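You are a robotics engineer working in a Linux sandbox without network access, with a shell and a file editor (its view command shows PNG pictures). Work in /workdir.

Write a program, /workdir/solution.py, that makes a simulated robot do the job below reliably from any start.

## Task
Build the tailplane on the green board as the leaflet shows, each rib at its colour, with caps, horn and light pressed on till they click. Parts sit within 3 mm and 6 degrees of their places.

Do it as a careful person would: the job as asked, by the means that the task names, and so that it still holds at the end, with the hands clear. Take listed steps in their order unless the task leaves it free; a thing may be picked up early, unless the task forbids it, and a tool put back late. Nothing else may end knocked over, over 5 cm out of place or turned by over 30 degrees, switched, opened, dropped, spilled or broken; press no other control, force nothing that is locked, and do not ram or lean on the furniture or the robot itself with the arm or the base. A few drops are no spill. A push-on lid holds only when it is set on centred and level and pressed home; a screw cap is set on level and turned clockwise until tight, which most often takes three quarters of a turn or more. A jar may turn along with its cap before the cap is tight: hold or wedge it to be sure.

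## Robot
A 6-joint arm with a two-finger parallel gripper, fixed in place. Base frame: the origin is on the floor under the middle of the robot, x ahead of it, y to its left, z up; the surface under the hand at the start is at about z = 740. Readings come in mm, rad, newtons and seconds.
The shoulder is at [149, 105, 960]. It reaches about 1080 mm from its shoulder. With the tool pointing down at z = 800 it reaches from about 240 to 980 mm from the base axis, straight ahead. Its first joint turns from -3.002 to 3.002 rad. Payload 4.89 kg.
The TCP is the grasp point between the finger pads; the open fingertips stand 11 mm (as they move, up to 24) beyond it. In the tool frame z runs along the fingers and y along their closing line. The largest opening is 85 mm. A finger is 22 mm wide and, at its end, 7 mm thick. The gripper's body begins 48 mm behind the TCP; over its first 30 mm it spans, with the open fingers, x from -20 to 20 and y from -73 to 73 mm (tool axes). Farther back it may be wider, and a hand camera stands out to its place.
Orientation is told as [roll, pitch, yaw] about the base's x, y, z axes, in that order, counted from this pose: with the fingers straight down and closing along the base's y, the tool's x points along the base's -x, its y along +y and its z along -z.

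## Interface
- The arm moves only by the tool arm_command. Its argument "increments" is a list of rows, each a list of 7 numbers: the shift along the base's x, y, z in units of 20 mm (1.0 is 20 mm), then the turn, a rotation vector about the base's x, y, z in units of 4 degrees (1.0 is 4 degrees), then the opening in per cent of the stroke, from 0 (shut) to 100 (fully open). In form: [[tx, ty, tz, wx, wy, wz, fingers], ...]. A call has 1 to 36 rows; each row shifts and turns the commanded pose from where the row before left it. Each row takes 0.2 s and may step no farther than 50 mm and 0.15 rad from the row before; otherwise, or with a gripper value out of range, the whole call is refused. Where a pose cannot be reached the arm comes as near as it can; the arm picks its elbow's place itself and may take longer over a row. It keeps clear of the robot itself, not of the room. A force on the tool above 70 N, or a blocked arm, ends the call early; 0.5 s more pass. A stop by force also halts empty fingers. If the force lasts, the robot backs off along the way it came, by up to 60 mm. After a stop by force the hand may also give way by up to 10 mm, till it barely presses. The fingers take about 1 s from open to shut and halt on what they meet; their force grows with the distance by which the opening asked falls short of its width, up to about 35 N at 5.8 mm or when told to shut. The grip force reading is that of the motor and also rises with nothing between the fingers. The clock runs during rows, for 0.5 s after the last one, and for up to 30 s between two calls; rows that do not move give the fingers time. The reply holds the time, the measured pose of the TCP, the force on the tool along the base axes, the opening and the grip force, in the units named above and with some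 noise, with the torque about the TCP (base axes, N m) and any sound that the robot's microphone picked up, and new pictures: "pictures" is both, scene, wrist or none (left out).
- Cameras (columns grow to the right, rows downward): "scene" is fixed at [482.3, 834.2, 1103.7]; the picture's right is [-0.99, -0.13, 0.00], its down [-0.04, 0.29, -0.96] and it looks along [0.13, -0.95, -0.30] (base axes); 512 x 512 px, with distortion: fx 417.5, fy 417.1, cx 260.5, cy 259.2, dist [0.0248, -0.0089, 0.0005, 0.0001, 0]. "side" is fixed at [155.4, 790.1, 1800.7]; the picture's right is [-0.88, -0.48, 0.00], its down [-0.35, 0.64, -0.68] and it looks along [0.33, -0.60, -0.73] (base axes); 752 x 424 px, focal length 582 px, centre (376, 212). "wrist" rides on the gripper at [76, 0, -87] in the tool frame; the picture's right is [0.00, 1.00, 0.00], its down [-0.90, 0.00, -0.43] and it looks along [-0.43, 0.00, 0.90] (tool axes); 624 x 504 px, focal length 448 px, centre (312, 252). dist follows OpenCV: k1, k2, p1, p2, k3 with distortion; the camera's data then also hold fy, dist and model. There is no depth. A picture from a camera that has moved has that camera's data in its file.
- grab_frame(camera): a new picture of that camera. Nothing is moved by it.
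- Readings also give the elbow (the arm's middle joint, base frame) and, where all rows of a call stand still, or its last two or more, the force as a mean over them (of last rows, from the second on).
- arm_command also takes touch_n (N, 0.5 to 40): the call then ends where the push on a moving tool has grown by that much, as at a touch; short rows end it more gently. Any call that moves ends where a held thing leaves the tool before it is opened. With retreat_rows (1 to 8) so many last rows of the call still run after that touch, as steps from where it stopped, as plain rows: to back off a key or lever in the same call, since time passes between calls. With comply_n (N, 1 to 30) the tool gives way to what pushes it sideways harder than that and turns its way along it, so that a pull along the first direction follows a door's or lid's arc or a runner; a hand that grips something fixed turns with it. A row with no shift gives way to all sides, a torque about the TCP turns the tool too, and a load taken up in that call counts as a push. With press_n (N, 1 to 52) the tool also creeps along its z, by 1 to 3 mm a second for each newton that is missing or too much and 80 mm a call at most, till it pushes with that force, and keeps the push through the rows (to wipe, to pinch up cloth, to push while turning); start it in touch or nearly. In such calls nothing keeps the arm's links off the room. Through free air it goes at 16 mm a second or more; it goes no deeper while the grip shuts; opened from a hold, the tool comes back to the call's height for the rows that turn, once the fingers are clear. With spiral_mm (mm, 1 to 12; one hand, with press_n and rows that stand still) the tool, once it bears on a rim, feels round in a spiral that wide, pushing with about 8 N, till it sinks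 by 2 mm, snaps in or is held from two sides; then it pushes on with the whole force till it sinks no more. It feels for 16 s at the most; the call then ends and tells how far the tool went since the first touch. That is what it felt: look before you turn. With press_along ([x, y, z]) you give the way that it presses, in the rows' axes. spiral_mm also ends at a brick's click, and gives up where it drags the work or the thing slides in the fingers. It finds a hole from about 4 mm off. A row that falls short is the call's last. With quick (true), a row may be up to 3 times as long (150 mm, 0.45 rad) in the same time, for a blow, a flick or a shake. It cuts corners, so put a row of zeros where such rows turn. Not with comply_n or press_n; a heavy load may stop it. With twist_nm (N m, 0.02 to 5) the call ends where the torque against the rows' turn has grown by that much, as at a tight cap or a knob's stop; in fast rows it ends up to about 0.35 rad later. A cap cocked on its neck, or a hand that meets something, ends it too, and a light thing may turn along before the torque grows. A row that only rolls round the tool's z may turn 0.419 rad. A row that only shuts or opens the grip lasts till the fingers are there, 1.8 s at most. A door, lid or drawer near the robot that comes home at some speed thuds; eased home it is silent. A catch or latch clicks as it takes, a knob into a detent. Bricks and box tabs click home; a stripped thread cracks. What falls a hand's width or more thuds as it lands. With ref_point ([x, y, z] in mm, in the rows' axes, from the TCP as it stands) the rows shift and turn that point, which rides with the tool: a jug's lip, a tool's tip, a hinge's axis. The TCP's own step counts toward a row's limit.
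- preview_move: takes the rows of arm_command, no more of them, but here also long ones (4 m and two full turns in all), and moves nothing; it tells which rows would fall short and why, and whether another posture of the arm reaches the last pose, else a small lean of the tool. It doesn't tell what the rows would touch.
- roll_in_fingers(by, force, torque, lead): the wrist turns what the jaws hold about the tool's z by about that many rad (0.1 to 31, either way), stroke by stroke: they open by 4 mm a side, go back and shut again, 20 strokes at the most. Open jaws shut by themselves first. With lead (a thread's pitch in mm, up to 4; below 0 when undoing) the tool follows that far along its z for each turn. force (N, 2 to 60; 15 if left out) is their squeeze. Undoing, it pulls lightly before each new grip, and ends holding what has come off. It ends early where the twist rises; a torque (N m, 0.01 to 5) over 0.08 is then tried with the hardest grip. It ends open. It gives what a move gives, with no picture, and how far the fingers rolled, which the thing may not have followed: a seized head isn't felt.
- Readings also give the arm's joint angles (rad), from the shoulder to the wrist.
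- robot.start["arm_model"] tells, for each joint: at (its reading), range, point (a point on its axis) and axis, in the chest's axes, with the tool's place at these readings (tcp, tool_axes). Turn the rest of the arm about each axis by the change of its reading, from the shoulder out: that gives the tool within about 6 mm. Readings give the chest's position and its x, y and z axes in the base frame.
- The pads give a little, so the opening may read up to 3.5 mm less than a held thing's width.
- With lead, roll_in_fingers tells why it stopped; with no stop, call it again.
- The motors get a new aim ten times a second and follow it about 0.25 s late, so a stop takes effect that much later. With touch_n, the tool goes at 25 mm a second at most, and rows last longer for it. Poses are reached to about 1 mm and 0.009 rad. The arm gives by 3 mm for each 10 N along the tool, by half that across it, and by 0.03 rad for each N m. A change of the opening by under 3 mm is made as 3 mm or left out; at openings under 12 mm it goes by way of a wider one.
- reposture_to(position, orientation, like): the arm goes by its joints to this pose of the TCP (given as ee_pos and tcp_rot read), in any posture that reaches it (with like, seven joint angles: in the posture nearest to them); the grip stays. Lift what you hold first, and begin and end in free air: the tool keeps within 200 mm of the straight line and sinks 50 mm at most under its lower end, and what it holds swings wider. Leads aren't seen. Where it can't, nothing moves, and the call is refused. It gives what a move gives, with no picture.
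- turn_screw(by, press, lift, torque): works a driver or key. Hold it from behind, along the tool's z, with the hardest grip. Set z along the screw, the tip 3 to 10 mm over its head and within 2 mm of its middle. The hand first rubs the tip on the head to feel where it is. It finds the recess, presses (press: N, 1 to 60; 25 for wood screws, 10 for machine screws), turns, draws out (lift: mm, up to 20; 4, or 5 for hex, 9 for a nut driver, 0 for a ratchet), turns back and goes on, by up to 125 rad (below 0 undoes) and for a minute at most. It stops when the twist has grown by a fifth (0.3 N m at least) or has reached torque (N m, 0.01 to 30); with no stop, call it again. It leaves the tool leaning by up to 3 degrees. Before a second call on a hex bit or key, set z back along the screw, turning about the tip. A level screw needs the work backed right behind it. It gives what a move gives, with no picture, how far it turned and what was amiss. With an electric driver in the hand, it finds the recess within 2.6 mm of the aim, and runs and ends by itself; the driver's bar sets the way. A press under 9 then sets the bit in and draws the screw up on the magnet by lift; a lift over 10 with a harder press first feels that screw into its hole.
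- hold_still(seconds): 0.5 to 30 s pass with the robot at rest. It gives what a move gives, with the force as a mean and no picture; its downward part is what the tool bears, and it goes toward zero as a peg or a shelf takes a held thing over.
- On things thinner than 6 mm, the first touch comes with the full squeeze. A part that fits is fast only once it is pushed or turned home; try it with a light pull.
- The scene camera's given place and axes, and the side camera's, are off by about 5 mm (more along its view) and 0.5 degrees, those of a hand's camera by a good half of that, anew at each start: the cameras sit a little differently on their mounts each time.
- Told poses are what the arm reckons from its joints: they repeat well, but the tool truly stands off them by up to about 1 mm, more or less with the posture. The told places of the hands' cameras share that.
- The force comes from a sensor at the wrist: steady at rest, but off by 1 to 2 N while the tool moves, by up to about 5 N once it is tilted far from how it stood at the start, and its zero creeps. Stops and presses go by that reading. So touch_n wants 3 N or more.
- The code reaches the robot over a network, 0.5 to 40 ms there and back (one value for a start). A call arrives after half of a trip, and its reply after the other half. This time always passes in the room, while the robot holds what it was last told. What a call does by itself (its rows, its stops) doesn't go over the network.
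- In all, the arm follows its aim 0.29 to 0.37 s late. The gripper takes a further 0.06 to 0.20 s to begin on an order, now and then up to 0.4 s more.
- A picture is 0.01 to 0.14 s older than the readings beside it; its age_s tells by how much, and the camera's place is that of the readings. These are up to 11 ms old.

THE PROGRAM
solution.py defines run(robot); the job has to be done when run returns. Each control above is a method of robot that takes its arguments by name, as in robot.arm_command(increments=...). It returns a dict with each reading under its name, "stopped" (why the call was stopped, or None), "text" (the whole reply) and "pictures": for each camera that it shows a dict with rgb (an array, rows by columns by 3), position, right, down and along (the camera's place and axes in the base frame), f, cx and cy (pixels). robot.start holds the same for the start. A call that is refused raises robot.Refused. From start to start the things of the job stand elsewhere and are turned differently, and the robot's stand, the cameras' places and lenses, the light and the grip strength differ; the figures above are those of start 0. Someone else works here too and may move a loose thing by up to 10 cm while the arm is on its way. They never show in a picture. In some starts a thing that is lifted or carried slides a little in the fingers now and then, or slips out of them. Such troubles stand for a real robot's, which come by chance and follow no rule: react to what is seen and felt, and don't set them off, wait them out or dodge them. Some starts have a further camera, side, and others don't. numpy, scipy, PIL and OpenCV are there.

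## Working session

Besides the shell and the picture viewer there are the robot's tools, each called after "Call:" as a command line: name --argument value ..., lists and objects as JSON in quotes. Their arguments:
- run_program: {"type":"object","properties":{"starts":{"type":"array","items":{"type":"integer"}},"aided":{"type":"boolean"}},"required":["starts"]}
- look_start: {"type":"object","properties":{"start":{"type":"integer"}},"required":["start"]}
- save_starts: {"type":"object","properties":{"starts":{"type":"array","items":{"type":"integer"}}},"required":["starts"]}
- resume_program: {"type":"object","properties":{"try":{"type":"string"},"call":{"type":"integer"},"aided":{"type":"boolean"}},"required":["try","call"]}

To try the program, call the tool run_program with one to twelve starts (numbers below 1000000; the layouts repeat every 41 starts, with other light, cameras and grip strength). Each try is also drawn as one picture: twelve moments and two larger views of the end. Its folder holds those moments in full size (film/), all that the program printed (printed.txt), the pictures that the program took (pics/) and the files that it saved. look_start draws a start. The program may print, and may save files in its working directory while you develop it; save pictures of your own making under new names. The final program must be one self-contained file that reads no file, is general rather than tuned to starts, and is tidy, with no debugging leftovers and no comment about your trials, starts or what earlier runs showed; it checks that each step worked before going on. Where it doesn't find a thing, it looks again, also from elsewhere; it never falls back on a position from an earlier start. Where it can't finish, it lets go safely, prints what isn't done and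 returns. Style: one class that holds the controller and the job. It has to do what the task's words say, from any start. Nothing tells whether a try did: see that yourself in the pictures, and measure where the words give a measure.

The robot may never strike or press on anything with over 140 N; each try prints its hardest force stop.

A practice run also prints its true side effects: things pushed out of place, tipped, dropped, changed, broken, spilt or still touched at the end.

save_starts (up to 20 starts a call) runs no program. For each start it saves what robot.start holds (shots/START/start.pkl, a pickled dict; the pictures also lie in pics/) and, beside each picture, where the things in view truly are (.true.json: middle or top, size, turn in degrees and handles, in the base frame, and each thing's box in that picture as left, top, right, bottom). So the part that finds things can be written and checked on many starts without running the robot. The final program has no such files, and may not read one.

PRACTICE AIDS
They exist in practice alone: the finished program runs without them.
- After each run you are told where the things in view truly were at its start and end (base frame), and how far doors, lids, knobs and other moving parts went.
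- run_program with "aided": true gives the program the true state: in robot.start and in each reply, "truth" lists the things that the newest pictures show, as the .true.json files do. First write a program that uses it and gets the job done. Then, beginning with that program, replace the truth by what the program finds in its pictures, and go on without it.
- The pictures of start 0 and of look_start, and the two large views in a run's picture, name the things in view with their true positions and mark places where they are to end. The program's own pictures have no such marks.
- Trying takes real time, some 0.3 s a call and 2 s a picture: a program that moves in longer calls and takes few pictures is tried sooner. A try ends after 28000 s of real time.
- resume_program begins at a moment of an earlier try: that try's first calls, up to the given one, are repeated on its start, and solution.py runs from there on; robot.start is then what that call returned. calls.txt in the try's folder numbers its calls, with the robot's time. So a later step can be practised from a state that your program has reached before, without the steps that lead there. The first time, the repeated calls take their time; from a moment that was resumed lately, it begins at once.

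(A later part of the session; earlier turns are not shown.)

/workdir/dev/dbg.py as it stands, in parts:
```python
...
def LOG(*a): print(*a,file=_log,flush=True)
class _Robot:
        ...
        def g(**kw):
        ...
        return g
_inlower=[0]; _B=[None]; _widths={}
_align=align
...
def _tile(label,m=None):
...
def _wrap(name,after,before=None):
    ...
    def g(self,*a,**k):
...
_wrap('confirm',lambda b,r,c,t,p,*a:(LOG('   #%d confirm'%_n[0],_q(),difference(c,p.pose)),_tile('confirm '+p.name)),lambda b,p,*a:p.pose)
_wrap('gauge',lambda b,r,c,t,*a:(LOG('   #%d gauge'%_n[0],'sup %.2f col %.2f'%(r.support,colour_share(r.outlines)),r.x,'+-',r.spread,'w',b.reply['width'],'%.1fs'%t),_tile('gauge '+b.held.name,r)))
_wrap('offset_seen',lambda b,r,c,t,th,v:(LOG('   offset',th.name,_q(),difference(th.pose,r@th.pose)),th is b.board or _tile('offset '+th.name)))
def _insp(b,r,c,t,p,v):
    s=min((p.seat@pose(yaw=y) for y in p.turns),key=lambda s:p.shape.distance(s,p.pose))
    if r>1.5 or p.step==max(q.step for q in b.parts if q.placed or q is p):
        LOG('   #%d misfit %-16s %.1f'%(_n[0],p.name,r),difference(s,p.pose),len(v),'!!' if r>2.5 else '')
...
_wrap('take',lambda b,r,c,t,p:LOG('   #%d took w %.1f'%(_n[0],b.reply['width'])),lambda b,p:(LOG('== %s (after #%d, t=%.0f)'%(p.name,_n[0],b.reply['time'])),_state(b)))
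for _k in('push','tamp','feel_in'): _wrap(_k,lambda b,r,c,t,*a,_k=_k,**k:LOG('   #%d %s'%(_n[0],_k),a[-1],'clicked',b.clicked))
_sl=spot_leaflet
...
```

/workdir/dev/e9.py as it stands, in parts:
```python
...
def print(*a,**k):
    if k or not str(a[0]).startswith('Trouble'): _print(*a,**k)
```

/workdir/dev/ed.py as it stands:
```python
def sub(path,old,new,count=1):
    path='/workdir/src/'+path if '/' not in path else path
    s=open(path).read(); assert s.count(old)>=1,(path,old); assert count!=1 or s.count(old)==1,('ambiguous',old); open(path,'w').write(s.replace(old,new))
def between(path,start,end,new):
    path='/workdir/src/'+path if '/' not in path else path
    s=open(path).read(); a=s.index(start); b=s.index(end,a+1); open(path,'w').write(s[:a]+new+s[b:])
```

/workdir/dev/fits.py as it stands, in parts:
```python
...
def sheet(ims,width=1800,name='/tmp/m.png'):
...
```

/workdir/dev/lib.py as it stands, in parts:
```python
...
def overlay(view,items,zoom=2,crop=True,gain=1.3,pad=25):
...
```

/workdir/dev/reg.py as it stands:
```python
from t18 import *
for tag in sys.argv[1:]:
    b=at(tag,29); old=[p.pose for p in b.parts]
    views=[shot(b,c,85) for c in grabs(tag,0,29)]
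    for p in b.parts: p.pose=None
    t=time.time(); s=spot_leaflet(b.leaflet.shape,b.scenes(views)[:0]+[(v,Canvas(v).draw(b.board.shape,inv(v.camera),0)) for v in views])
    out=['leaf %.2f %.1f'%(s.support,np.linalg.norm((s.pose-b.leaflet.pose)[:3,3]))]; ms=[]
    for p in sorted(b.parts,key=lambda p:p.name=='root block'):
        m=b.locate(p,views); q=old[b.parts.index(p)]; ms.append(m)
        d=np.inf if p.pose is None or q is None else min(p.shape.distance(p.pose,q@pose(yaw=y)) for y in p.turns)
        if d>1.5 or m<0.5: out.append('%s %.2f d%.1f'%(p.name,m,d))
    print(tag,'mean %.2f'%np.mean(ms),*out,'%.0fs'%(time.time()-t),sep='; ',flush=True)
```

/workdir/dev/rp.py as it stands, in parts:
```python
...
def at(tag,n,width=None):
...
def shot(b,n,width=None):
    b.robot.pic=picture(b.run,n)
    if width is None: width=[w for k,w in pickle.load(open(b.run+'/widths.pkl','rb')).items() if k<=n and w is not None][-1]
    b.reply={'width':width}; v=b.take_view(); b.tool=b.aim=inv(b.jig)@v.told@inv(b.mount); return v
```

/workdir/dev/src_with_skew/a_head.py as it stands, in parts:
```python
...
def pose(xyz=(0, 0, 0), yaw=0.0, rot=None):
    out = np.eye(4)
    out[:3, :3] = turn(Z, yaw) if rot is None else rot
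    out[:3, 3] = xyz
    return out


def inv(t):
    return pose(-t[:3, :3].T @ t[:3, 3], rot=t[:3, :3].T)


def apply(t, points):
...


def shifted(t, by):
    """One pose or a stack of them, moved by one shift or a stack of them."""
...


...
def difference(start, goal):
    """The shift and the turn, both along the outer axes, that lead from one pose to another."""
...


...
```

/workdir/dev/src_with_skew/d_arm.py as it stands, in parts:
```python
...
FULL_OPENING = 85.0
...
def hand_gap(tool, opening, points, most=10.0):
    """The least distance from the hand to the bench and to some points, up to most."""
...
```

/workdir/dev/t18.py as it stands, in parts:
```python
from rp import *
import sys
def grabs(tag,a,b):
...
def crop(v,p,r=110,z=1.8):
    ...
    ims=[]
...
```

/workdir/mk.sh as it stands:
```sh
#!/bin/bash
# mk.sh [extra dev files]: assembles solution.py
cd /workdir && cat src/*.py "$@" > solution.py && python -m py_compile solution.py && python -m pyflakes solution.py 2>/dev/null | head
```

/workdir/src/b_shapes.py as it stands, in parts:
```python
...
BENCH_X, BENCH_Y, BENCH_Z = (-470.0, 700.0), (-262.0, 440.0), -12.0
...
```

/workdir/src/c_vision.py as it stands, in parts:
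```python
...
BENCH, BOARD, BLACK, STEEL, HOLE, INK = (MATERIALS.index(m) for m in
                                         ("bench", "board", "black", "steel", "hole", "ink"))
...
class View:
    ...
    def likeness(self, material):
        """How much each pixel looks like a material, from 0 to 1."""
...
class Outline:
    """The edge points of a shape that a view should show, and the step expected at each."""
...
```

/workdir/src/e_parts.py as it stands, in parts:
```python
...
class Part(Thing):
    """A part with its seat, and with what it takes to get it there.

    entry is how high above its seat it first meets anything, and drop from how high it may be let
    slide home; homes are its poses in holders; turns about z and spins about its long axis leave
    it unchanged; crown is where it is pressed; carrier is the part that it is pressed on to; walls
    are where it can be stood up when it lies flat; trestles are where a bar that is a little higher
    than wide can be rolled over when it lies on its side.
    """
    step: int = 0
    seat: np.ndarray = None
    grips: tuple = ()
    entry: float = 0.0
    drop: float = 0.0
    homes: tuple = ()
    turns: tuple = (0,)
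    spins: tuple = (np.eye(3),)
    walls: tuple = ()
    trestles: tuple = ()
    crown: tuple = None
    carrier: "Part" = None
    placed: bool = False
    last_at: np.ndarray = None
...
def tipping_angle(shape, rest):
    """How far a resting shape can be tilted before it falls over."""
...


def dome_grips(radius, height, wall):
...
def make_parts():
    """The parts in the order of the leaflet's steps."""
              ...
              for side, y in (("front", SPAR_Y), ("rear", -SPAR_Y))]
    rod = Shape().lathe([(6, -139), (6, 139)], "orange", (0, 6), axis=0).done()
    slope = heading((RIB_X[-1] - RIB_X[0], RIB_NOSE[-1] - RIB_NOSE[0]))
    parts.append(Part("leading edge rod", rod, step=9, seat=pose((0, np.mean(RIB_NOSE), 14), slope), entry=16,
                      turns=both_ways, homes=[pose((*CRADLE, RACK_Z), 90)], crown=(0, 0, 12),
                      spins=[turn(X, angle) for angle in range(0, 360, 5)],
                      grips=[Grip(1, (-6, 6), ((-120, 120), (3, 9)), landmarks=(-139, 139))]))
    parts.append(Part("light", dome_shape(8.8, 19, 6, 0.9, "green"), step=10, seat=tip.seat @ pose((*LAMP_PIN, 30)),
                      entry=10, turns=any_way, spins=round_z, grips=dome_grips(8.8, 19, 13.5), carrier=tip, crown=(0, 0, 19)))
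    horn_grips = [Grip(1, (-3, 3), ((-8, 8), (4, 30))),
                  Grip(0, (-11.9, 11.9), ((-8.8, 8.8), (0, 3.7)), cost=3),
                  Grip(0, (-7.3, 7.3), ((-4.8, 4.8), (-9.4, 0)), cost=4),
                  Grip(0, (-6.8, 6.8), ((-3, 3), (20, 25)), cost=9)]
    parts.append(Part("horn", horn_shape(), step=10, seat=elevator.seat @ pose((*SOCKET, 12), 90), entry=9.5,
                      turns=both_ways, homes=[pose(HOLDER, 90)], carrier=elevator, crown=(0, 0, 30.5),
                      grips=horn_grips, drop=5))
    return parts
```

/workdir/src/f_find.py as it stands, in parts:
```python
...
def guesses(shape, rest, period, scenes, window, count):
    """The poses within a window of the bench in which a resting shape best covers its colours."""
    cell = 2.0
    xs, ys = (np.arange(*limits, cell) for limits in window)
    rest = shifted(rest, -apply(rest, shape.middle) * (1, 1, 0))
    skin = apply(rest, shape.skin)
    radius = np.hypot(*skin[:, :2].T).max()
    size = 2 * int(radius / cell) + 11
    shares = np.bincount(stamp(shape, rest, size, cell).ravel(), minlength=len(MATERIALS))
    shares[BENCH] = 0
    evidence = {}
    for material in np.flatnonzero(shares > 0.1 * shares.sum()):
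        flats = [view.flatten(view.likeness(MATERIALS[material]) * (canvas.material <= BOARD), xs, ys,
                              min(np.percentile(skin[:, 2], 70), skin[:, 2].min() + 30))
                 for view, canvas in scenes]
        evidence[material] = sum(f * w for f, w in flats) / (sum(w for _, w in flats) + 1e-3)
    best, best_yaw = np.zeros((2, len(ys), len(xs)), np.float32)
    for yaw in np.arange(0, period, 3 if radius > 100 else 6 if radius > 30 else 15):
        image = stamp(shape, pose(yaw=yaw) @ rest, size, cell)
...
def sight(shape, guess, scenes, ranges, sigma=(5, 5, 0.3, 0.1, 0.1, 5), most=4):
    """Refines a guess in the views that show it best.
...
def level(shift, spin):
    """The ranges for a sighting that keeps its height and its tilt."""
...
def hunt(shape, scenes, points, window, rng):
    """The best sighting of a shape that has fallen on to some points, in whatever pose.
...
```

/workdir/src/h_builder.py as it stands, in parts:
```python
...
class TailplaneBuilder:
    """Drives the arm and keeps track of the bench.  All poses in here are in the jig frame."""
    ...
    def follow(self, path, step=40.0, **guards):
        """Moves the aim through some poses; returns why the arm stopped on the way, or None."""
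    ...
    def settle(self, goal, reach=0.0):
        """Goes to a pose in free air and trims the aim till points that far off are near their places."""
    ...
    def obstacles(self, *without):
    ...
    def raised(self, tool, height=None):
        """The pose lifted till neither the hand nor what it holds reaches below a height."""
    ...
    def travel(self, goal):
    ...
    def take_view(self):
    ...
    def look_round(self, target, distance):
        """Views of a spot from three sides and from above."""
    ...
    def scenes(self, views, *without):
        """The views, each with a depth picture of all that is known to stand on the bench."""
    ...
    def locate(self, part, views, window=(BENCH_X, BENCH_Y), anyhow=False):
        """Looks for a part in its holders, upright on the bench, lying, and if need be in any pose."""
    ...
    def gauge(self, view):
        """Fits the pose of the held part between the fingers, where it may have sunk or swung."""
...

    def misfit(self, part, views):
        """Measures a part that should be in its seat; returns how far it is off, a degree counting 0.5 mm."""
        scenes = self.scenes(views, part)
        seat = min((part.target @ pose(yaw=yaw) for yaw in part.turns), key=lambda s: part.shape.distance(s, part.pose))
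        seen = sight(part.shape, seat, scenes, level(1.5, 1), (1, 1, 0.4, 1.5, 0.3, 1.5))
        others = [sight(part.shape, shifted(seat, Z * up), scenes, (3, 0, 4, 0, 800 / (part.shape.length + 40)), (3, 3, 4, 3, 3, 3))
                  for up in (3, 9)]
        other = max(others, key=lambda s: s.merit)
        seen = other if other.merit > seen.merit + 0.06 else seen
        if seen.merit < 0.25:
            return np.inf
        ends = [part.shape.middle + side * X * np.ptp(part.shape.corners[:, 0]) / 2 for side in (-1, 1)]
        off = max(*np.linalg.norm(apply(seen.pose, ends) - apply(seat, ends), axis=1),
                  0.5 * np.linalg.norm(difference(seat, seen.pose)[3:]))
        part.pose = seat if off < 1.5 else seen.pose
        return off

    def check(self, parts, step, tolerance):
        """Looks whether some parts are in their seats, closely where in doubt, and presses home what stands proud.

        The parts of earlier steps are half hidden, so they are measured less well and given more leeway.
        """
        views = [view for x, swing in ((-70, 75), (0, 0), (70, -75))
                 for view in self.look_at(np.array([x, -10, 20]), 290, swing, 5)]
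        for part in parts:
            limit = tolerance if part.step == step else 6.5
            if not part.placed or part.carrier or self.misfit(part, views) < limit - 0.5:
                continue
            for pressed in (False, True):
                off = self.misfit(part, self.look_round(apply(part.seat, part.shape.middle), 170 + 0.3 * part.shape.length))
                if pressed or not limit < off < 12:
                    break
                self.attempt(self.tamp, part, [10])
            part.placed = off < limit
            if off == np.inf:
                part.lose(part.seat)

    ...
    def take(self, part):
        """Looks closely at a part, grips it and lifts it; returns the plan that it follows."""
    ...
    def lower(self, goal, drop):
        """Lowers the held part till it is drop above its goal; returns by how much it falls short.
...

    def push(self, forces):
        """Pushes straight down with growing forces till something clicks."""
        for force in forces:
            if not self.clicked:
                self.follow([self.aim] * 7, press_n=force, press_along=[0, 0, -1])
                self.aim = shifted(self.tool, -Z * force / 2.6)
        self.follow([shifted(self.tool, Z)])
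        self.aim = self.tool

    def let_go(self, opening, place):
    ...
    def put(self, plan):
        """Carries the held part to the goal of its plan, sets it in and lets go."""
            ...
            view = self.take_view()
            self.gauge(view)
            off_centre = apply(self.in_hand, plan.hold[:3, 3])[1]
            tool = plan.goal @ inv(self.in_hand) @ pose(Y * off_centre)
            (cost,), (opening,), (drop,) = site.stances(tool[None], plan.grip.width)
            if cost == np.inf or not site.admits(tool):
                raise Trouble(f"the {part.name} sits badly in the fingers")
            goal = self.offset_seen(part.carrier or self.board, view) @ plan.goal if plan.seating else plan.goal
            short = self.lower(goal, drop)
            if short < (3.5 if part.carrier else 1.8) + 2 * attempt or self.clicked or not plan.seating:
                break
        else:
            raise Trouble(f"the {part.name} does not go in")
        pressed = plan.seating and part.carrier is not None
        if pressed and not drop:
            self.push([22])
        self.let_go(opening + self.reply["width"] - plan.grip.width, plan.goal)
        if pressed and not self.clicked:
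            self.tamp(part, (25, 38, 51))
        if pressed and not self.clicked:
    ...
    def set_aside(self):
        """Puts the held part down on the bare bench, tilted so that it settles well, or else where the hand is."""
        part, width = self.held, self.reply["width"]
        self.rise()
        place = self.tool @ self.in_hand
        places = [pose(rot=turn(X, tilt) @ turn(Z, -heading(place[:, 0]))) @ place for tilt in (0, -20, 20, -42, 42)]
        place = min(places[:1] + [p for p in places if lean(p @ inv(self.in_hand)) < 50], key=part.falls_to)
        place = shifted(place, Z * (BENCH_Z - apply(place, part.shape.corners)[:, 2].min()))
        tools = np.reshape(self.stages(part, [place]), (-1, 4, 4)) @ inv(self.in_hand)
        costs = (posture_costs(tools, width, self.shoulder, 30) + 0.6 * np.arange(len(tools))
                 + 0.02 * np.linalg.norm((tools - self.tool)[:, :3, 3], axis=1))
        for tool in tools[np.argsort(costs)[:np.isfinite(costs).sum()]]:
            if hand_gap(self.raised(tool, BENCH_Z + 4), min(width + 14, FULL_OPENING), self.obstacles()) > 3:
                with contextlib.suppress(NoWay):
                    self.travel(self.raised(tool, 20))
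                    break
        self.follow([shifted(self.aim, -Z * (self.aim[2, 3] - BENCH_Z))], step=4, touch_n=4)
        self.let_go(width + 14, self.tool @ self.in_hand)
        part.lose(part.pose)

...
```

View /tmp/m.png

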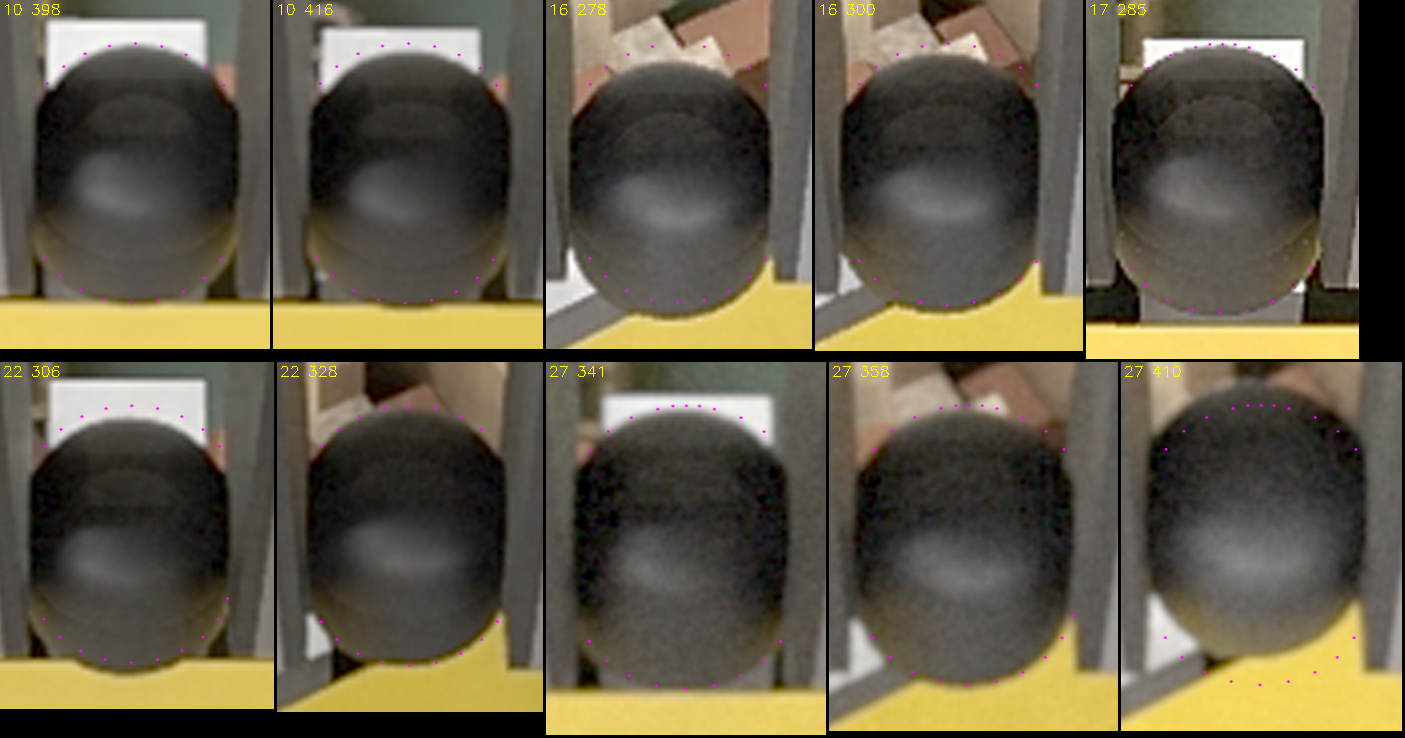

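```bash
cd /workdir/dev; cat > e10.py <<'EOF'

def _try(b,part,goal,off,spiral,force,yaw=0):
    b.clicked=False; g=shifted(goal,np.r_[off,0])@pose(yaw=yaw); LOG('--- off',off,yaw,'spiral',spiral,force)
    b.travel(b.raised(goal@inv(b.in_hand))); b.gauge(b.take_view())
    tool=g@inv(b.in_hand); above=shifted(tool,Z*(part.entry+5)); b.follow([above]); b.settle(above,150*(part.name=='elevator'))
    b.follow([shifted(tool,-1.5*Z)]*2,step=3.5,touch_n=6); t0=b.reply['time']; LOG('   touched at',difference(goal,b.tool@b.in_hand))
    b.follow([b.aim]*3,press_n=force,press_along=[0,0,-1],spiral_mm=spiral)
    LOG('   after',difference(goal,b.tool@b.in_hand),'%.1fs'%(b.reply['time']-t0),b.reply['stopped'],[l for l in b.reply['text'].split('\n') if 'spiral' in l or 'since' in l])
    b.aim=b.tool; b.follow([shifted(b.tool,Z)]); b.aim=b.tool
    if not b.clicked: b.follow([shifted(b.aim,25*Z)],step=5)
def _build(b):
    part=next(p for p in b.parts if not p.placed); plan=b.take(part)
    if part.name=='elevator': L=[((0,2.5),4,10,0),((2.5,0),4,10,0),((-2,-2),4,10,0),((0,0),4,10,1.0),((0,0),4,10,0)]
    else: L=[((0,0),4,10,0),((2.5,0),4,10,0),((0,2.5),4,10,0),((-2.5,-2.5),4,10,0),((0,-4),5,10,0),((0,0),4,12,0),((2,2),4,22,0)]
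    for off,s,f,yaw in L:
        _try(b,part,plan.goal,off,s,f,yaw)
        if b.clicked: break
    if b.clicked: b.let_go(plan.opening,plan.goal)
    else: b.put(plan)
TailplaneBuilder.build=_build
EOF
grep "== elevator" ../runs/026_start16/log.txt; python res.py 026_start16 291 026_start16 $(grep "== elevator" ../runs/026_start16/log.txt | tail -1 | sed 's/.*#\([0-9]*\).*/\1/'); cd ..; ./mk.sh dev/dbg.py dev/st.py dev/e10.py
```

```text
== elevator (after #247, t=494)
/workdir/runs/026_start16/state291.pkl
/workdir/runs/026_start16/state247.pkl
```

Call:
resume_program --try "026_start16" --call 291

```text
start 16: the program ran to its end; ended at 734 s after 68 calls; force stops 0; side effects: none; picture: runs/027_start16/film.png
truly, at the start (base frame, mm): main spar middle [595.0, -150.0, 758.0], turned -90.0 degrees; hinge spar middle [639.0, -150.0, 758.0], turned -90.0 degrees; red rib middle [676.0, 204.0, 761.0], turned -90.0 degrees; yellow rib middle [674.0, 93.0, 761.0], turned -90.0 degrees; green rib middle [671.0, 278.0, 761.0], turned -90.0 degrees; blue rib middle [669.0, 167.0, 761.0], turned -90.0 degrees; black rib middle [666.0, 241.0, 761.0], turned -90.0 degrees; white rib middle [664.0, 130.0, 761.0], turned -90.0 degrees; root block middle [922.0, 179.0, 757.0], turned -84.0 degrees; tip block middle [1006.0, 244.0, 760.0], turned -86.0 degrees; hinge bracket middle [1012.0, 35.0, 754.0], turned 48.0 degrees; hinge bracket middle [909.0, 90.0, 754.0], turned -99.0 degrees; elevator middle [783.0, -539.0, 746.0], turned -1.0 degrees; stringer middle [756.0, -380.0, 745.0], turned -7.0 degrees; stringer middle [823.0, -663.0, 745.0], turned 23.0 degrees; leading edge rod middle [775.0, -454.0, 746.0], turned 3.0 degrees
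truly, at the end (base frame, mm): main spar middle [840.0, -150.0, 766.0], turned -90.0 degrees; hinge spar middle [770.0, -150.0, 766.0], turned -90.0 degrees; red rib middle [831.0, -22.0, 775.0], turned -90.0 degrees; yellow rib middle [829.0, -73.0, 775.0], turned -90.0 degrees; green rib middle [826.0, -124.0, 775.0], turned -90.0 degrees; blue rib middle [824.0, -176.0, 775.0], turned -90.0 degrees; black rib middle [821.0, -226.0, 775.0], turned -90.0 degrees; white rib middle [818.0, -278.0, 775.0], turned -90.0 degrees; root block middle [833.0, 1.0, 775.0], turned -90.0 degrees; tip block middle [817.0, -316.0, 778.0], turned -90.0 degrees; hinge bracket middle [743.0, -49.0, 776.0], turned -90.0 degrees; hinge bracket middle [743.0, -253.0, 776.0], turned -87.0 degrees; elevator middle [716.0, -152.0, 774.0], turned -90.0 degrees; stringer middle [756.0, -380.0, 745.0], turned -7.0 degrees; stringer middle [823.0, -663.0, 745.0], turned 23.0 degrees; leading edge rod middle [775.0, -454.0, 746.0], turned 3.0 degrees
Not in place: tip cap, front stringer, rear stringer, leading edge rod, light, horn.
```

```bash
cd /workdir; grep -v "offset\|confirm" runs/027_start16/log.txt | cut -c1-420 | head -70
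```

```text
== tip cap (after #292, t=590)
   plan cost 1.8 w 16 open 30 tip [0. 0. 4.] lean 0 2  goal [101.7 -85.5  30.   -0.6  -1.4  29.9] 0.5s
   #299 took w 15.7
--- off (0, 0) 0 spiral 4 10
   #301 gauge sup 0.62 col 1.00 [ 0.2  0.   0.6 -0.   0.2  0. ] +- [0.7 0.3 1.  0.7 2.7 0.7] w 15.7 0.2s
   touched at [-0.   0.7 -1.2  0.5 -0.2 -0.3]
      #305 {'press_n': 10, 'spiral_mm': 4} tcp [102.1 -88.   58. ] F [-0.8  2.4  1.7] T [13. -6.  0.] w 15.7 stopped in row 3: it sank and bears again, or is held from two sides; the commanded pose is now the measured one the tool went since the first touch: [-3.1, -1.1, 0.4]
   after [ 1.1 -2.1 -1.4  0.9 -0.1 -0.2] 7.2s stopped in row 3: it sank and bears again, or is held from two sides; the commanded pose is now the measured one ['the tool went since the first touch: [-3.1, -1.1, 0.4]']
--- off (2.5, 0) 0 spiral 4 10
   #309 gauge sup 0.65 col 1.00 [-0.5  0.3 -0.1 -0.  -0.   0. ] +- [0.3 0.2 0.5 0.5 0.3 0.8] w 15.7 0.2s
   touched at [ 2.4  0.3 -1.  -0.3 -0.2  0.3]
      #313 {'press_n': 10, 'spiral_mm': 4} tcp [102.3 -86.4  57.6] F [-3.2  0.   8.4] T [3. 8. 0.] w 15.7  the tool went since the first touch: [-0.8, 1.3, -0.1]
   after [ 1.3 -0.3 -1.6  0.2 -0.1 -0.2] 17.2s None ['the tool went since the first touch: [-0.8, 1.3, -0.1]']
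--- off (0, 2.5) 0 spiral 4 10
   #317 gauge sup 0.68 col 1.00 [-0.1  0.2  0.  -0.  -0.   0. ] +- [0.3 0.2 0.5 0.5 0.3 0.8] w 15.7 0.2s
      #320 {'touch_n': 6} tcp [101.1 -83.   66.7] F [-0.3 -0.1  1.5] T [ 5. -2.  1.] w 15.7 stopped in row 5: touch 
   touched at [-0.1  3.3  7.5  0.2 -0.1  0.3]
      #321 {'press_n': 10, 'spiral_mm': 4} tcp [102.2 -84.7  58. ] F [-0.2 -0.3  1.7] T [4. 4. 1.] w 15.7 stopped in row 3: it sank and bears again, or is held from two sides; the commanded pose is now the measured one the tool went since the first touch: [-1.7, -1.2, -8.6]
   after [ 1.   1.6 -1.2  0.2 -0.   0.3] 4.9s stopped in row 3: it sank and bears again, or is held from two sides; the commanded pose is now the measured one ['the tool went since the first touch: [-1.7, -1.2, -8.6]']
--- off (-2.5, -2.5) 0 spiral 4 10
   #325 gauge sup 0.73 col 1.00 [-0.2 -0.1 -0.1  0.  -0.   0. ] +- [0.3 0.2 0.5 0.5 0.3 0.8] w 15.7 0.2s
      #329 {'touch_n': 6} tcp [ 98.9 -88.   66.7] F [-0.2  0.1  0.9] T [ 3. -1.  2.] w 15.7 stopped in row 5: touch 
   touched at [-2.1 -1.7  7.5 -0.1 -0.  -0.1]
      #330 {'press_n': 10, 'spiral_mm': 4} tcp [102.4 -86.6  58. ] F [-0.4  0.1  2.4] T [-4.  2.  3.] w 15.7 stopped in row 3: it sank and bears again, or is held from two sides; the commanded pose is now the measured one the tool went since the first touch: [1.5, -3.5, -8.6]
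   after [ 1.4 -0.1 -1.2  0.4 -0.   0.3] 7.4s stopped in row 3: it sank and bears again, or is held from two sides; the commanded pose is now the measured one ['the tool went since the first touch: [1.5, -3.5, -8.6]']
--- off (0, -4) 0 spiral 5 10
   #334 gauge sup 0.77 col 1.00 [ 0.   0.1  0.   0.   0.  -0. ] +- [0.3 0.2 0.4 0.5 0.3 0.8] w 15.7 0.2s
      #337 {'touch_n': 6} tcp [100.8 -89.8  66.6] F [-0.1  0.   1.4] T [6. 2. 2.] w 15.7 stopped in row 5: touch 
   touched at [-0.3 -3.4  7.4  0.1 -0.  -0.1]
      #338 {'press_n': 10, 'spiral_mm': 5} tcp [102.4 -86.7  58. ] F [-0.5  0.   1.9] T [-1.  1.  3.] w 15.7 stopped in row 3: it sank and bears again, or is held from two sides; the commanded pose is now the measured one the tool went since the first touch: [3.0, -1.5, -8.5]
   after [ 1.2 -0.3 -1.2  0.2  0.1 -0.1] 6.6s stopped in row 3: it sank and bears again, or is held from two sides; the commanded pose is now the measured one ['the tool went since the first touch: [3.0, -1.5, -8.5]']
--- off (0, 0) 0 spiral 4 12
   #342 gauge sup 0.69 col 1.00 [ 0.1  0.2  0.1 -0.   0.  -0. ] +- [0.3 0.2 0.4 0.5 0.3 0.8] w 15.7 0.2s
   touched at [ 0.2  0.6 -1.2  0.3  0.  -0.1]
      #346 {'press_n': 12, 'spiral_mm': 4} tcp [101.6 -85.2  57.7] F [-4.  -0.5  9.1] T [-3.  2.  1.] w 15.7  the tool went since the first touch: [0.6, 0.0, -0.1]
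   after [ 0.2  1.1 -1.6 -0.   0.1 -0.4] 17.3s None ['the tool went since the first touch: [0.6, 0.0, -0.1]']
--- off (2, 2) 0 spiral 4 22
   #350 gauge sup 0.62 col 1.00 [-0.1 -0.  -0.   0.  -0.   0. ] +- [0.3 0.2 0.4 0.5 0.3 0.8] w 15.7 0.2s
      #353 {'touch_n': 6} tcp [103.2 -84.2  66.8] F [-0.1  0.6  1.1] T [-2.  0.  2.] w 15.7 stopped in row 5: touch 
   touched at [1.8 2.4 7.5 0.2 0.2 0.4]
      #354 {'press_n': 22, 'spiral_mm': 4} tcp [104.6 -86.3  56.8] F [-1.2 -0.4  2.5] T [ 4. -2. -1.] w 15.7 stopped in row 3: it sank and bears again, or is held from two sides; the commanded pose is now the measured one the tool went since the first touch: [-2.0, -1.1, -9.9] | heard: snap
   after [ 3.3  0.5 -2.4  0.7  0.2  0.4] 4.9s stopped in row 3: it sank and bears again, or is held from two sides; the commanded pose is now the measured one ['the tool went since the first touch: [-2.0, -1.1, -9.9]']
end #359 cpu 4
```

```bash
cd /workdir/dev; cat > /tmp/e.py <<'EOF'
from ed import *
sub('e_parts.py','''    entry is how high above its seat it first meets anything, and drop from how high it may be let
    slide home; homes are its poses in holders; turns about z and spins about its long axis leave
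    it unchanged; crown is where it is pressed; carrier is the part that it is pressed on to; walls
    are where it can be stood up when it lies flat; trestles are where a bar that is a little higher
    than wide can be rolled over when it lies on its side.
''','''    entry is how high above its seat it first meets anything, catch where it stands till it is
    pressed, and drop from how high it may be let slide home; homes are its poses in holders; turns
    about z and spins about its long axis leave it unchanged; crown is where it is pressed; carrier
    is the part that it is pressed on to; walls are where it can be stood up when it lies flat;
    trestles are where a bar that is a little higher than wide can be rolled off its side.
''')
sub('e_parts.py','''    entry: float = 0.0
''','''    entry: float = 0.0
    catch: float = 0.0
''')
sub('e_parts.py','entry=10, turns=any_way, spins=round_z, grips=dome_grips(8.8','entry=10, catch=4.5, turns=any_way, spins=round_z, grips=dome_grips(8.8')
sub('h_builder.py','''    def push(self, forces):''','''    def feel_in(self):
        """Feels round for the way in with a part that has come down on a rim; returns how far it sank."""
        height = self.tool[2, 3]
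        self.follow([shifted(self.tool, 0.5 * Z)] * 2)
        self.follow([self.aim] * 3, press_n=10, press_along=[0, 0, -1], spiral_mm=4.5)
        self.aim = self.tool
        return height - self.tool[2, 3]

    def push(self, forces):''')
sub('h_builder.py','''            short = self.lower(goal, drop)
            if short < (3.5 if part.carrier else 1.8) + 2 * attempt or self.clicked or not plan.seating:
                break
''','''            short, halfway = self.lower(goal, drop), (part.entry + part.catch - drop) / 2
            if plan.seating and short > halfway and (attempt or part.carrier):
                short -= self.feel_in()
            if short < (halfway if part.carrier else 1.8 + 2 * attempt) or self.clicked or not plan.seating:
                break
''')
sub('h_builder.py','''    def misfit(self, part, views):''','''    def misfit(self, part, views, limit):''')
between('h_builder.py','''        seen = sight(part.shape, seat, scenes, level(1.5, 1)''','''        if seen.merit < 0.25:''','''        flush = sight(part.shape, seat, scenes, level(1.5, 1), (1, 1, 0.4, 1.5, 0.3, 1.5))
        ranges = 3, 0, 4, 0, 800 / (part.shape.length + 40)
        proud = max((sight(part.shape, shifted(seat, Z * up), scenes, ranges, (3, 3, 4, 3, 3, 3)) for up in (3, 9)),
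                    key=lambda s: s.merit)
        seen = proud if proud.merit > flush.merit + 0.06 else flush
''')
sub('h_builder.py','part.pose = seat if off < 1.5 else seen.pose','part.pose = seat if off < 1.5 else flush.pose if off < limit else seen.pose')
sub('h_builder.py','self.misfit(part, views) < limit - 0.5','self.misfit(part, views, limit) < limit - 0.5')
sub('h_builder.py','''                off = self.misfit(part, self.look_round(apply(part.seat, part.shape.middle), 170 + 0.3 * part.shape.length))
''','''                closer = self.look_round(apply(part.seat, part.shape.middle), 170 + 0.3 * part.shape.length)
                off = self.misfit(part, closer, limit)
''')
sub('h_builder.py','tilted so that it settles well, or else where the hand is.','tilted so that it settles well, or else where it came from.')
between('h_builder.py','''        for tool in tools[np.argsort(costs)[:np.isfinite''','''        self.follow([shifted(self.aim, -Z * (self.aim[2, 3] - BENCH_Z))]''','''        roomy = [tool for tool in tools[np.argsort(costs)[:np.isfinite(costs).sum()]]
                 if hand_gap(self.raised(tool, BENCH_Z + 4), min(width + 14, FULL_OPENING), self.obstacles()) > 3]
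        for tool in roomy + [part.pose @ inv(self.in_hand)]:
            with contextlib.suppress(NoWay):
                self.travel(self.raised(shifted(tool, 25 * Z), 20))
                break
''')
sub('/workdir/dev/dbg.py','def _insp(b,r,c,t,p,v):','def _insp(b,r,c,t,p,v,*a):')
sub('/workdir/dev/dbg.py',"for _k in('push','tamp','feel_in'): _wrap(_k,lambda b,r,c,t,*a,_k=_k,**k:LOG('   #%d %s'%(_n[0],_k),a[-1],'clicked',b.clicked))","for _k in('push','tamp'): _wrap(_k,lambda b,r,c,t,*a,_k=_k,**k:LOG('   #%d %s'%(_n[0],_k),a[-1],'clicked',b.clicked))\n_wrap('feel_in',lambda b,r,c,t:LOG('   !! #%d spiral sank %.1f'%(_n[0],r)))")
sub('/workdir/dev/dbg.py',"_tile('gauge '+b.held.name,r)))","_tile('gauge '+b.held.name,r),_gauges.append((_n[0],b.held.name,c,r.support)),_pickle.dump(_gauges,open('gauges.pkl','wb'))),lambda b,v:b.in_hand)")
sub('/workdir/dev/dbg.py',"_inlower=[0];","_gauges=[]; _inlower=[0];")
EOF
PYTHONPATH=.:$PYTHONPATH python /tmp/e.py
cat > e10.py <<'EOF'

# pushes the goal off on purpose
_off=TailplaneBuilder.offset_seen
_OFF={'elevator':[(0,3,0),(2,2.5,0.5),(-3,0,0)],'root cap':[(2.5,1.5,0)]*3,'tip cap':[(-1,-3,0)]*3,'light':[(2,-2.5,0)]*3,'horn':[(2.5,2,0)]*3,'front stringer':[(0,3.5,0)]*2,'leading edge rod':[(0,3.5,0)]*2}
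def _off2(b,thing,view):
    r=_off(b,thing,view); L=_OFF.get(b.held.name)
    if L: x,y,w=L.pop(0); c=pose(b.held.seat[:3,3]); LOG('   injected',x,y,w); return c@pose((x,y,0),w)@inv(c)@r
    return r
TailplaneBuilder.offset_seen=_off2
EOF
python res.py 026_start16 247; cd ..; ./mk.sh dev/dbg.py dev/st.py dev/e10.py
```

```text
/workdir/runs/026_start16/state247.pkl
```

Call:
resume_program --try "026_start16" --call 247

```text
start 16: the program ran to its end; ended at 1057 s after 267 calls; force stops 0; side effects: none; picture: runs/028_start16/film.png
truly, at the start (base frame, mm): main spar middle [595.0, -150.0, 758.0], turned -90.0 degrees; hinge spar middle [639.0, -150.0, 758.0], turned -90.0 degrees; red rib middle [676.0, 204.0, 761.0], turned -90.0 degrees; yellow rib middle [674.0, 93.0, 761.0], turned -90.0 degrees; green rib middle [671.0, 278.0, 761.0], turned -90.0 degrees; blue rib middle [669.0, 167.0, 761.0], turned -90.0 degrees; black rib middle [666.0, 241.0, 761.0], turned -90.0 degrees; white rib middle [664.0, 130.0, 761.0], turned -90.0 degrees; root block middle [922.0, 179.0, 757.0], turned -84.0 degrees; tip block middle [1006.0, 244.0, 760.0], turned -86.0 degrees; hinge bracket middle [1012.0, 35.0, 754.0], turned 48.0 degrees; hinge bracket middle [909.0, 90.0, 754.0], turned -99.0 degrees; elevator middle [783.0, -539.0, 746.0], turned -1.0 degrees; stringer middle [756.0, -380.0, 745.0], turned -7.0 degrees; stringer middle [823.0, -663.0, 745.0], turned 23.0 degrees; leading edge rod middle [775.0, -454.0, 746.0], turned 3.0 degrees
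truly, at the end (base frame, mm): main spar middle [840.0, -150.0, 766.0], turned -90.0 degrees; hinge spar middle [770.0, -150.0, 766.0], turned -90.0 degrees; red rib middle [832.0, -22.0, 775.0], turned -90.0 degrees; yellow rib middle [829.0, -73.0, 775.0], turned -90.0 degrees; green rib middle [827.0, -125.0, 775.0], turned -90.0 degrees; blue rib middle [824.0, -176.0, 775.0], turned -90.0 degrees; black rib middle [821.0, -227.0, 775.0], turned -90.0 degrees; white rib middle [818.0, -277.0, 775.0], turned -90.0 degrees; root block middle [833.0, 1.0, 775.0], turned -90.0 degrees; tip block middle [817.0, -317.0, 778.0], turned -90.0 degrees; hinge bracket middle [744.0, -49.0, 776.0], turned -90.0 degrees; hinge bracket middle [743.0, -252.0, 776.0], turned -90.0 degrees; elevator middle [718.0, -151.0, 774.0], turned -90.0 degrees; stringer middle [840.0, -150.0, 787.0], turned -90.0 degrees; stringer middle [770.0, -149.0, 788.0], turned -90.0 degrees; leading edge rod middle [890.0, -149.0, 772.0], turned -96.0 degrees
The tailplane is built.
```

```bash
cd /workdir; grep -E "==|injected|lower|spiral|push|tamp|!!|locate|shove|plan cost" runs/028_start16/log.txt | sed 's/stopped in row 3: it sank and bears again, or is held from two sides; the commanded pose is now the measured one/SANK/' | cut -c1-230 | head -90
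```

```text
== elevator (after #272, t=561)
   plan cost 0.9 w 48 open 62 tip [ 0.  -1.2  3. ] lean 0 0  goal [  0. -85.  16.   0.   0.   0.] 0.5s
   injected 0 3 0
   lower drop 0 short 1.1 off [-0.5 -0.8  1.1  0.2  0.5  0. ]
== root cap (after #297, t=614)
   plan cost 1.7 w 16 open 30 tip [0. 0. 4.] lean 0 0  goal [-102.  -85.   28.    0.    0.   30.] 0.3s
   injected 2.5 1.5 0
   lower drop 0 short 8.6 off [ 0.4  0.1  8.6  0.2 -0.   0.1]
      #315 {'press_n': 10, 'spiral_mm': 4.5} tcp [-102.2  -85.8   57.3] F [-0.1  0.3  2.3] T [-2. -1.  1.] w 15.7 SANK the tool went since the first touch: [-1.8, 2.9, -8.5]
   !! #315 spiral sank 8.3
   #317 push [22] clicked False
   #325 push (25, 38, 51) clicked True
   #326 tamp (25, 38, 51) clicked True
== tip cap (after #326, t=666)
   plan cost 1.7 w 16 open 30 tip [0. 0. 4.] lean 0 0  goal [102. -85.  28.   0.   0.  30.] 0.5s
   injected -1 -3 0
   lower drop 0 short 10.0 off [ 0.5  0.5 10.   0.5 -0.4 -0.1]
      #348 {'press_n': 10, 'spiral_mm': 4.5} tcp [102.3 -86.7  58.4] F [-0.2 -0.2  2.1] T [ 2.  2. -2.] w 15.7 SANK the tool went since the first touch: [1.8, -0.9, -8.5]
   !! #348 spiral sank 8.3
   #350 push [22] clicked True
== front stringer (after #358, t=720)
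   plan cost 5.1 w 10 open 24 tip [-95.    0.    3.5] lean 0 0  goal [ 0. 35. 30.  0.  0.  0.] 0.6s
   injected 0 3.5 0
   lower drop 0 short 9.3 off [ 0.3  2.1  9.5  0.9 -0.2 -0.1]
   injected 0 3.5 0
   lower drop 0 short 9.3 off [ 0.7  1.9  9.5  0.4 -0.1 -0.1]
      #386 {'press_n': 10, 'spiral_mm': 4.5} tcp [-93.5  39.   68. ] F [-0.2  3.   7.7] T [11. 12. -6.] w 9.9  the tool went since the first touch: [-2.3, 0.1, -0.1]
   !! #386 spiral sank 0.0
   lower drop 0 short -0.6 off [ 0.4 -0.  -0.7  0.1  0.1 -0.1]
== rear stringer (after #393, t=793)
   !! #393 next_carry: there is no way to grip the rear stringer 
   !! #393 take: there is no way to grip the rear stringer 
   #393 shove rear stringer
   #406 locate rear stringer     0.88 [421. -45.  -6.] up [-0.0, 0.0, 1.0] yaw 113 1s
== rear stringer (after #406, t=834)
   plan cost 5.3 w 10 open 24 tip [-95.    0.    3.5] lean 0 0  goal [  0. -35.  30.   0.   0.   0.] 0.3s
   lower drop 0 short -0.1 off [-0.1 -0.5 -0.1  0.3  0.  -0. ]
== leading edge rod (after #430, t=884)
   plan cost 4.6 w 12 open 26 tip [-100.    0.    3.] lean 0 0  goal [ 0.  84.3 14.   0.   0.  -5.8] 0.5s
   injected 0 3.5 0
   lower drop 0 short -1.2 off [-0.3 -0.7 -1.1 -0.2 -0.  -0.3]
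== light (after #452, t=938)
   plan cost 8.7 w 18 open 32 tip [3.5 2.  7.5] lean 20 20  goal [178.    7.8  36.    0.    0.  -30. ] 1.9s
   injected 2 -2.5 0
   lower drop 0 short 9.4 off [ 0.8  0.2  9.4  0.5 -0.4 -0.2]
      #472 {'press_n': 10, 'spiral_mm': 4.5} tcp [174.9   6.6  71.2] F [-1.6  0.5  1.5] T [ -3. -17.  -2.] w 17.6 SANK the tool went since the first touch: [1.2, 1.0, -5.0]
   !! #472 spiral sank 4.9
   #474 push [22] clicked True
== horn (after #476, t=985)
   plan cost 0.6 w 6 open 20 tip [ 0.   0.  10.5] lean 0 1  goal [-50.4 -86.6  29.2   0.8  -0.7  90.4] 0.5s
   injected 2.5 2 0
   lower drop 0 short 7.2 off [ 0.1  0.7  7.2  0.6  0.1 -0. ]
      #495 {'press_n': 10, 'spiral_mm': 4.5} tcp [-50.4 -84.7  64.2] F [-0.9 -0.4  1.5] T [ 3. -7. -1.] w 6.1 SANK the tool went since the first touch: [-0.3, 2.7, -8.1]
   !! #495 spiral sank 8.2
   #497 push [22] clicked False
   #505 push (25, 38, 51) clicked True
   #506 tamp (25, 38, 51) clicked True
   #512 misfit elevator         2.8 [ 1.2  2.1  1.   1.6  0.  -0.1] 3 !!
```

```bash
cd /workdir/dev; grep -A3 "find_again" ../runs/026_start16/log.txt | head -8 | cut -c1-150; cat > /tmp/a.py <<'EOF'
from t18 import *
ims=[]
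for tag,a,e,name in (('026_start16',339,349,'tip cap'),('026_start27',435,444,'tip cap')):
    b=at(tag,a); p=b.P[name]; p.pose=None; G=grabs(tag,a,e); views=[shot(b,c,85) for c in G]; t=time.time()
    m=b.locate(p,views,[(102-140,102+140),(-85-140,-85+140)],True); print(tag,G,'%.2f'%m,None if p.pose is None else (apply(p.pose,p.shape.middle),p.pose[2,:3]),'%.0fs'%(time.time()-t))
    if p.pose is not None:
        for v,c in b.scenes(views,p): ims.append(overlay(v,[Outline(v,p.shape,inv(v.camera)@p.pose,c)],zoom=3,pad=80))
sheet(ims,1400)
EOF
PYTHONPATH=.:$PYTHONPATH python /tmp/a.py; python reg.py 026_start17 026_start8 026_start27 026_start22 | cut -c1-300
```

```text
   find_again tip cap [ 94.8 -91.   37.7]
   #349 locate tip cap           0.29 8s
   #367 locate tip cap           0.28 17s
   !! #367 find_again: the tip cap is nowhere to be seen 
   find_again tip cap [ 94.8 -91.   37.7]
   #376 locate tip cap           0.29 8s
   #394 locate tip cap           0.28 17s
   !! #394 find_again: the tip cap is nowhere to be seen 
026_start17; mean 0.71; leaf 0.67 0.7; main spar 0.44 d0.0; tip cap 0.77 d735.6; front stringer 0.72 d65.2; rear stringer 0.70 d64.8; 26s
026_start8; mean 0.75; leaf 0.78 0.3; main spar 0.46 d0.0; 30s
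026_start27; mean 0.63; leaf 0.66 0.0; white rib 0.43 d0.0; root bracket 0.69 d285.0; tip bracket 0.68 d285.1; leading edge rod 0.49 d0.0; 39s
026_start22; mean 0.71; leaf 0.85 0.0; main spar 0.43 d0.0; 33sTraceback (most recent call last):
  File "/tmp/a.py", line 5, in <module>
    m=b.locate(p,views,[(102-140,102+140),(-85-140,-85+140)],True); print(tag,G,'%.2f'%m,None if p.pose is None else (apply(p.pose,p.shape.middle),p.pose[2,:3]),'%.0fs'%(time.time()-t))
  File "<string>", line 1948, in locate
  File "<string>", line 1156, in search
  File "<string>", line 1076, in guesses
  File "<string>", line 496, in likeness
KeyError: 'hole'
```

View /tmp/m.png

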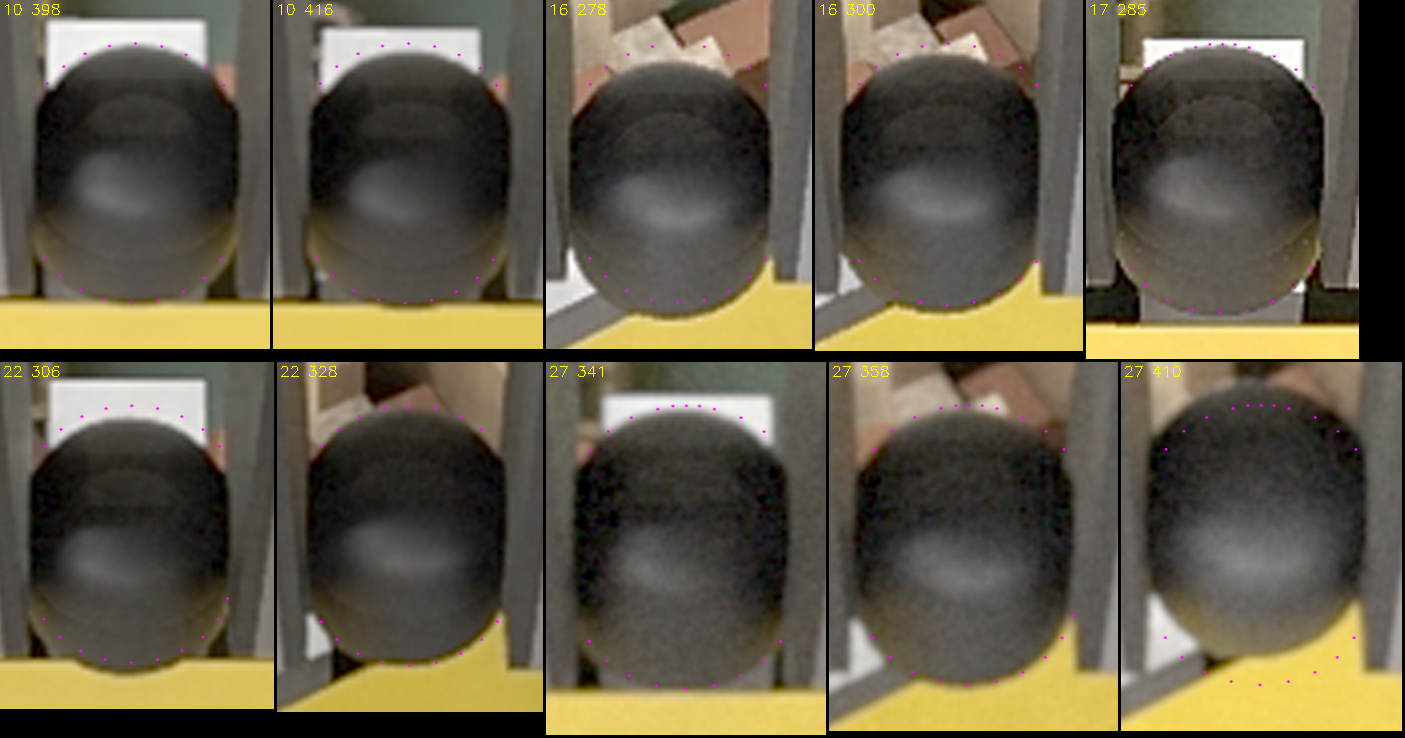

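```bash
cd /workdir/dev; cat > /tmp/e.py <<'EOF'
from ed import *
sub('f_find.py','    shares[BENCH] = 0\n','    shares[[BENCH, STEEL, HOLE]] = 0\n')
EOF
PYTHONPATH=.:$PYTHONPATH python /tmp/e.py; python -c "
from lib import *
for p in make_parts():
    if p.carrier: print(p.name,[(r[2,:3].round(1).tolist(),round(tipping_angle(p.shape,r))) for r in p.rests])"; PYTHONPATH=.:$PYTHONPATH python /tmp/a.py
```

```text
root cap [([0.0, 0.0, 1.0], 48), ([1.0, 0.0, -0.0], 7), ([0.0, 0.0, -1.0], 17)]
tip cap [([0.0, 0.0, 1.0], 48), ([1.0, 0.0, -0.0], 7), ([0.0, 0.0, -1.0], 17)]
light [([0.0, 0.0, 1.0], 45), ([1.0, 0.0, -0.0], 7), ([0.0, 0.0, -1.0], 5)]
horn [([0.0, 0.0, 1.0], 17), ([0.0, 1.0, -0.2], 30), ([0.0, 0.0, -1.0], 7), ([-1.0, 0.0, -0.2], 28)]
026_start16 [343, 345, 347, 349] 0.38 (array([ 101.92, -198.22,   -4.83]), array([0., 0., 1.])) 11s
026_start27 [438, 440, 442, 444] 0.34 (array([ 102.23, -198.5 ,   -4.84]), array([ 0., -0.,  1.])) 11s
```

View /tmp/m.png

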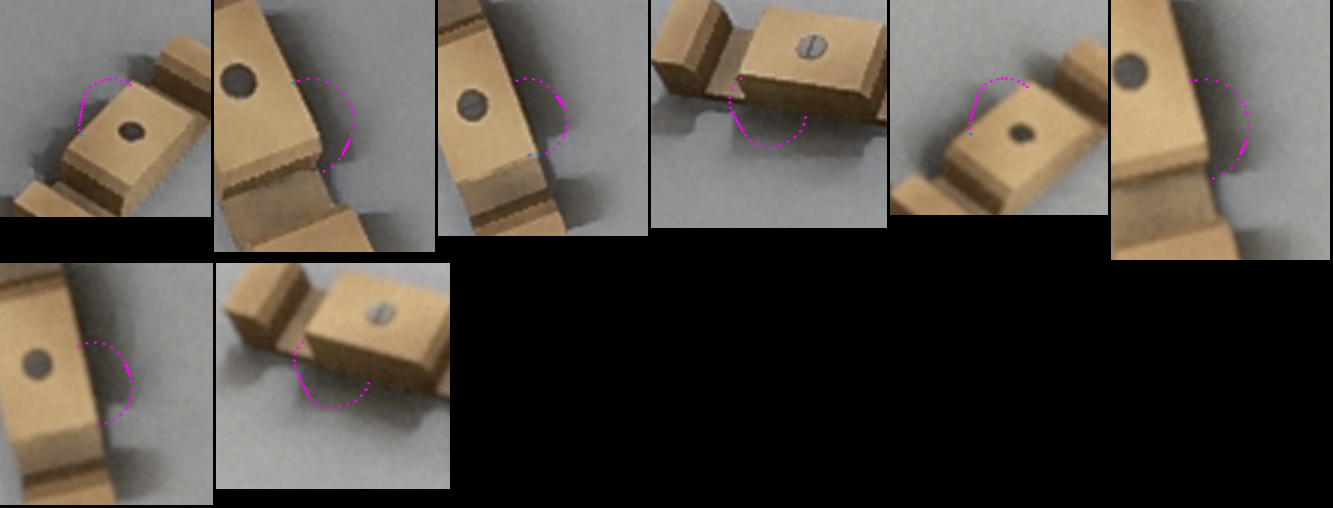

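```bash
cd /workdir/dev; cat > /tmp/a.py <<'EOF'
from t18 import *
ims=[]
for tag,a,e,name in (('026_start16',339,349,'tip cap'),('026_start27',435,444,'tip cap')):
    b=at(tag,a); p=b.P[name]; p.pose=None; G=grabs(tag,a,e); views=[shot(b,c,85) for c in G]; t=time.time(); sc=b.scenes(views,p)
    s=hunt(p.shape,sc,b.obstacles(p),[(102-140,102+140),(-85-140,-85+140)],b.rng); print(tag,'%.2f %.2f'%(s.support,s.colour),apply(s.pose,p.shape.middle),s.pose[2,:3],'%.0fs'%(time.time()-t))
    for v,c in sc: ims.append(crop(v,(98,-90,35),45,3.5))
    for v,c in sc:
        keep=v.rgb; L=v.likeness('black'); v.rgb=np.uint8(255*np.dstack([L,L,L])); ims.append(crop(v,(98,-90,35),45,3.5)); v.rgb=keep
sheet(ims,1300)
EOF
PYTHONPATH=.:$PYTHONPATH python /tmp/a.py
```

```text
026_start16 0.31 0.78 [ -9.27 -20.6    9.71] [ 0.63  0.06 -0.78] 5s
026_start27 0.33 0.65 [92.61 -9.09  7.85] [ 0.47 -0.17 -0.87] 5s
```

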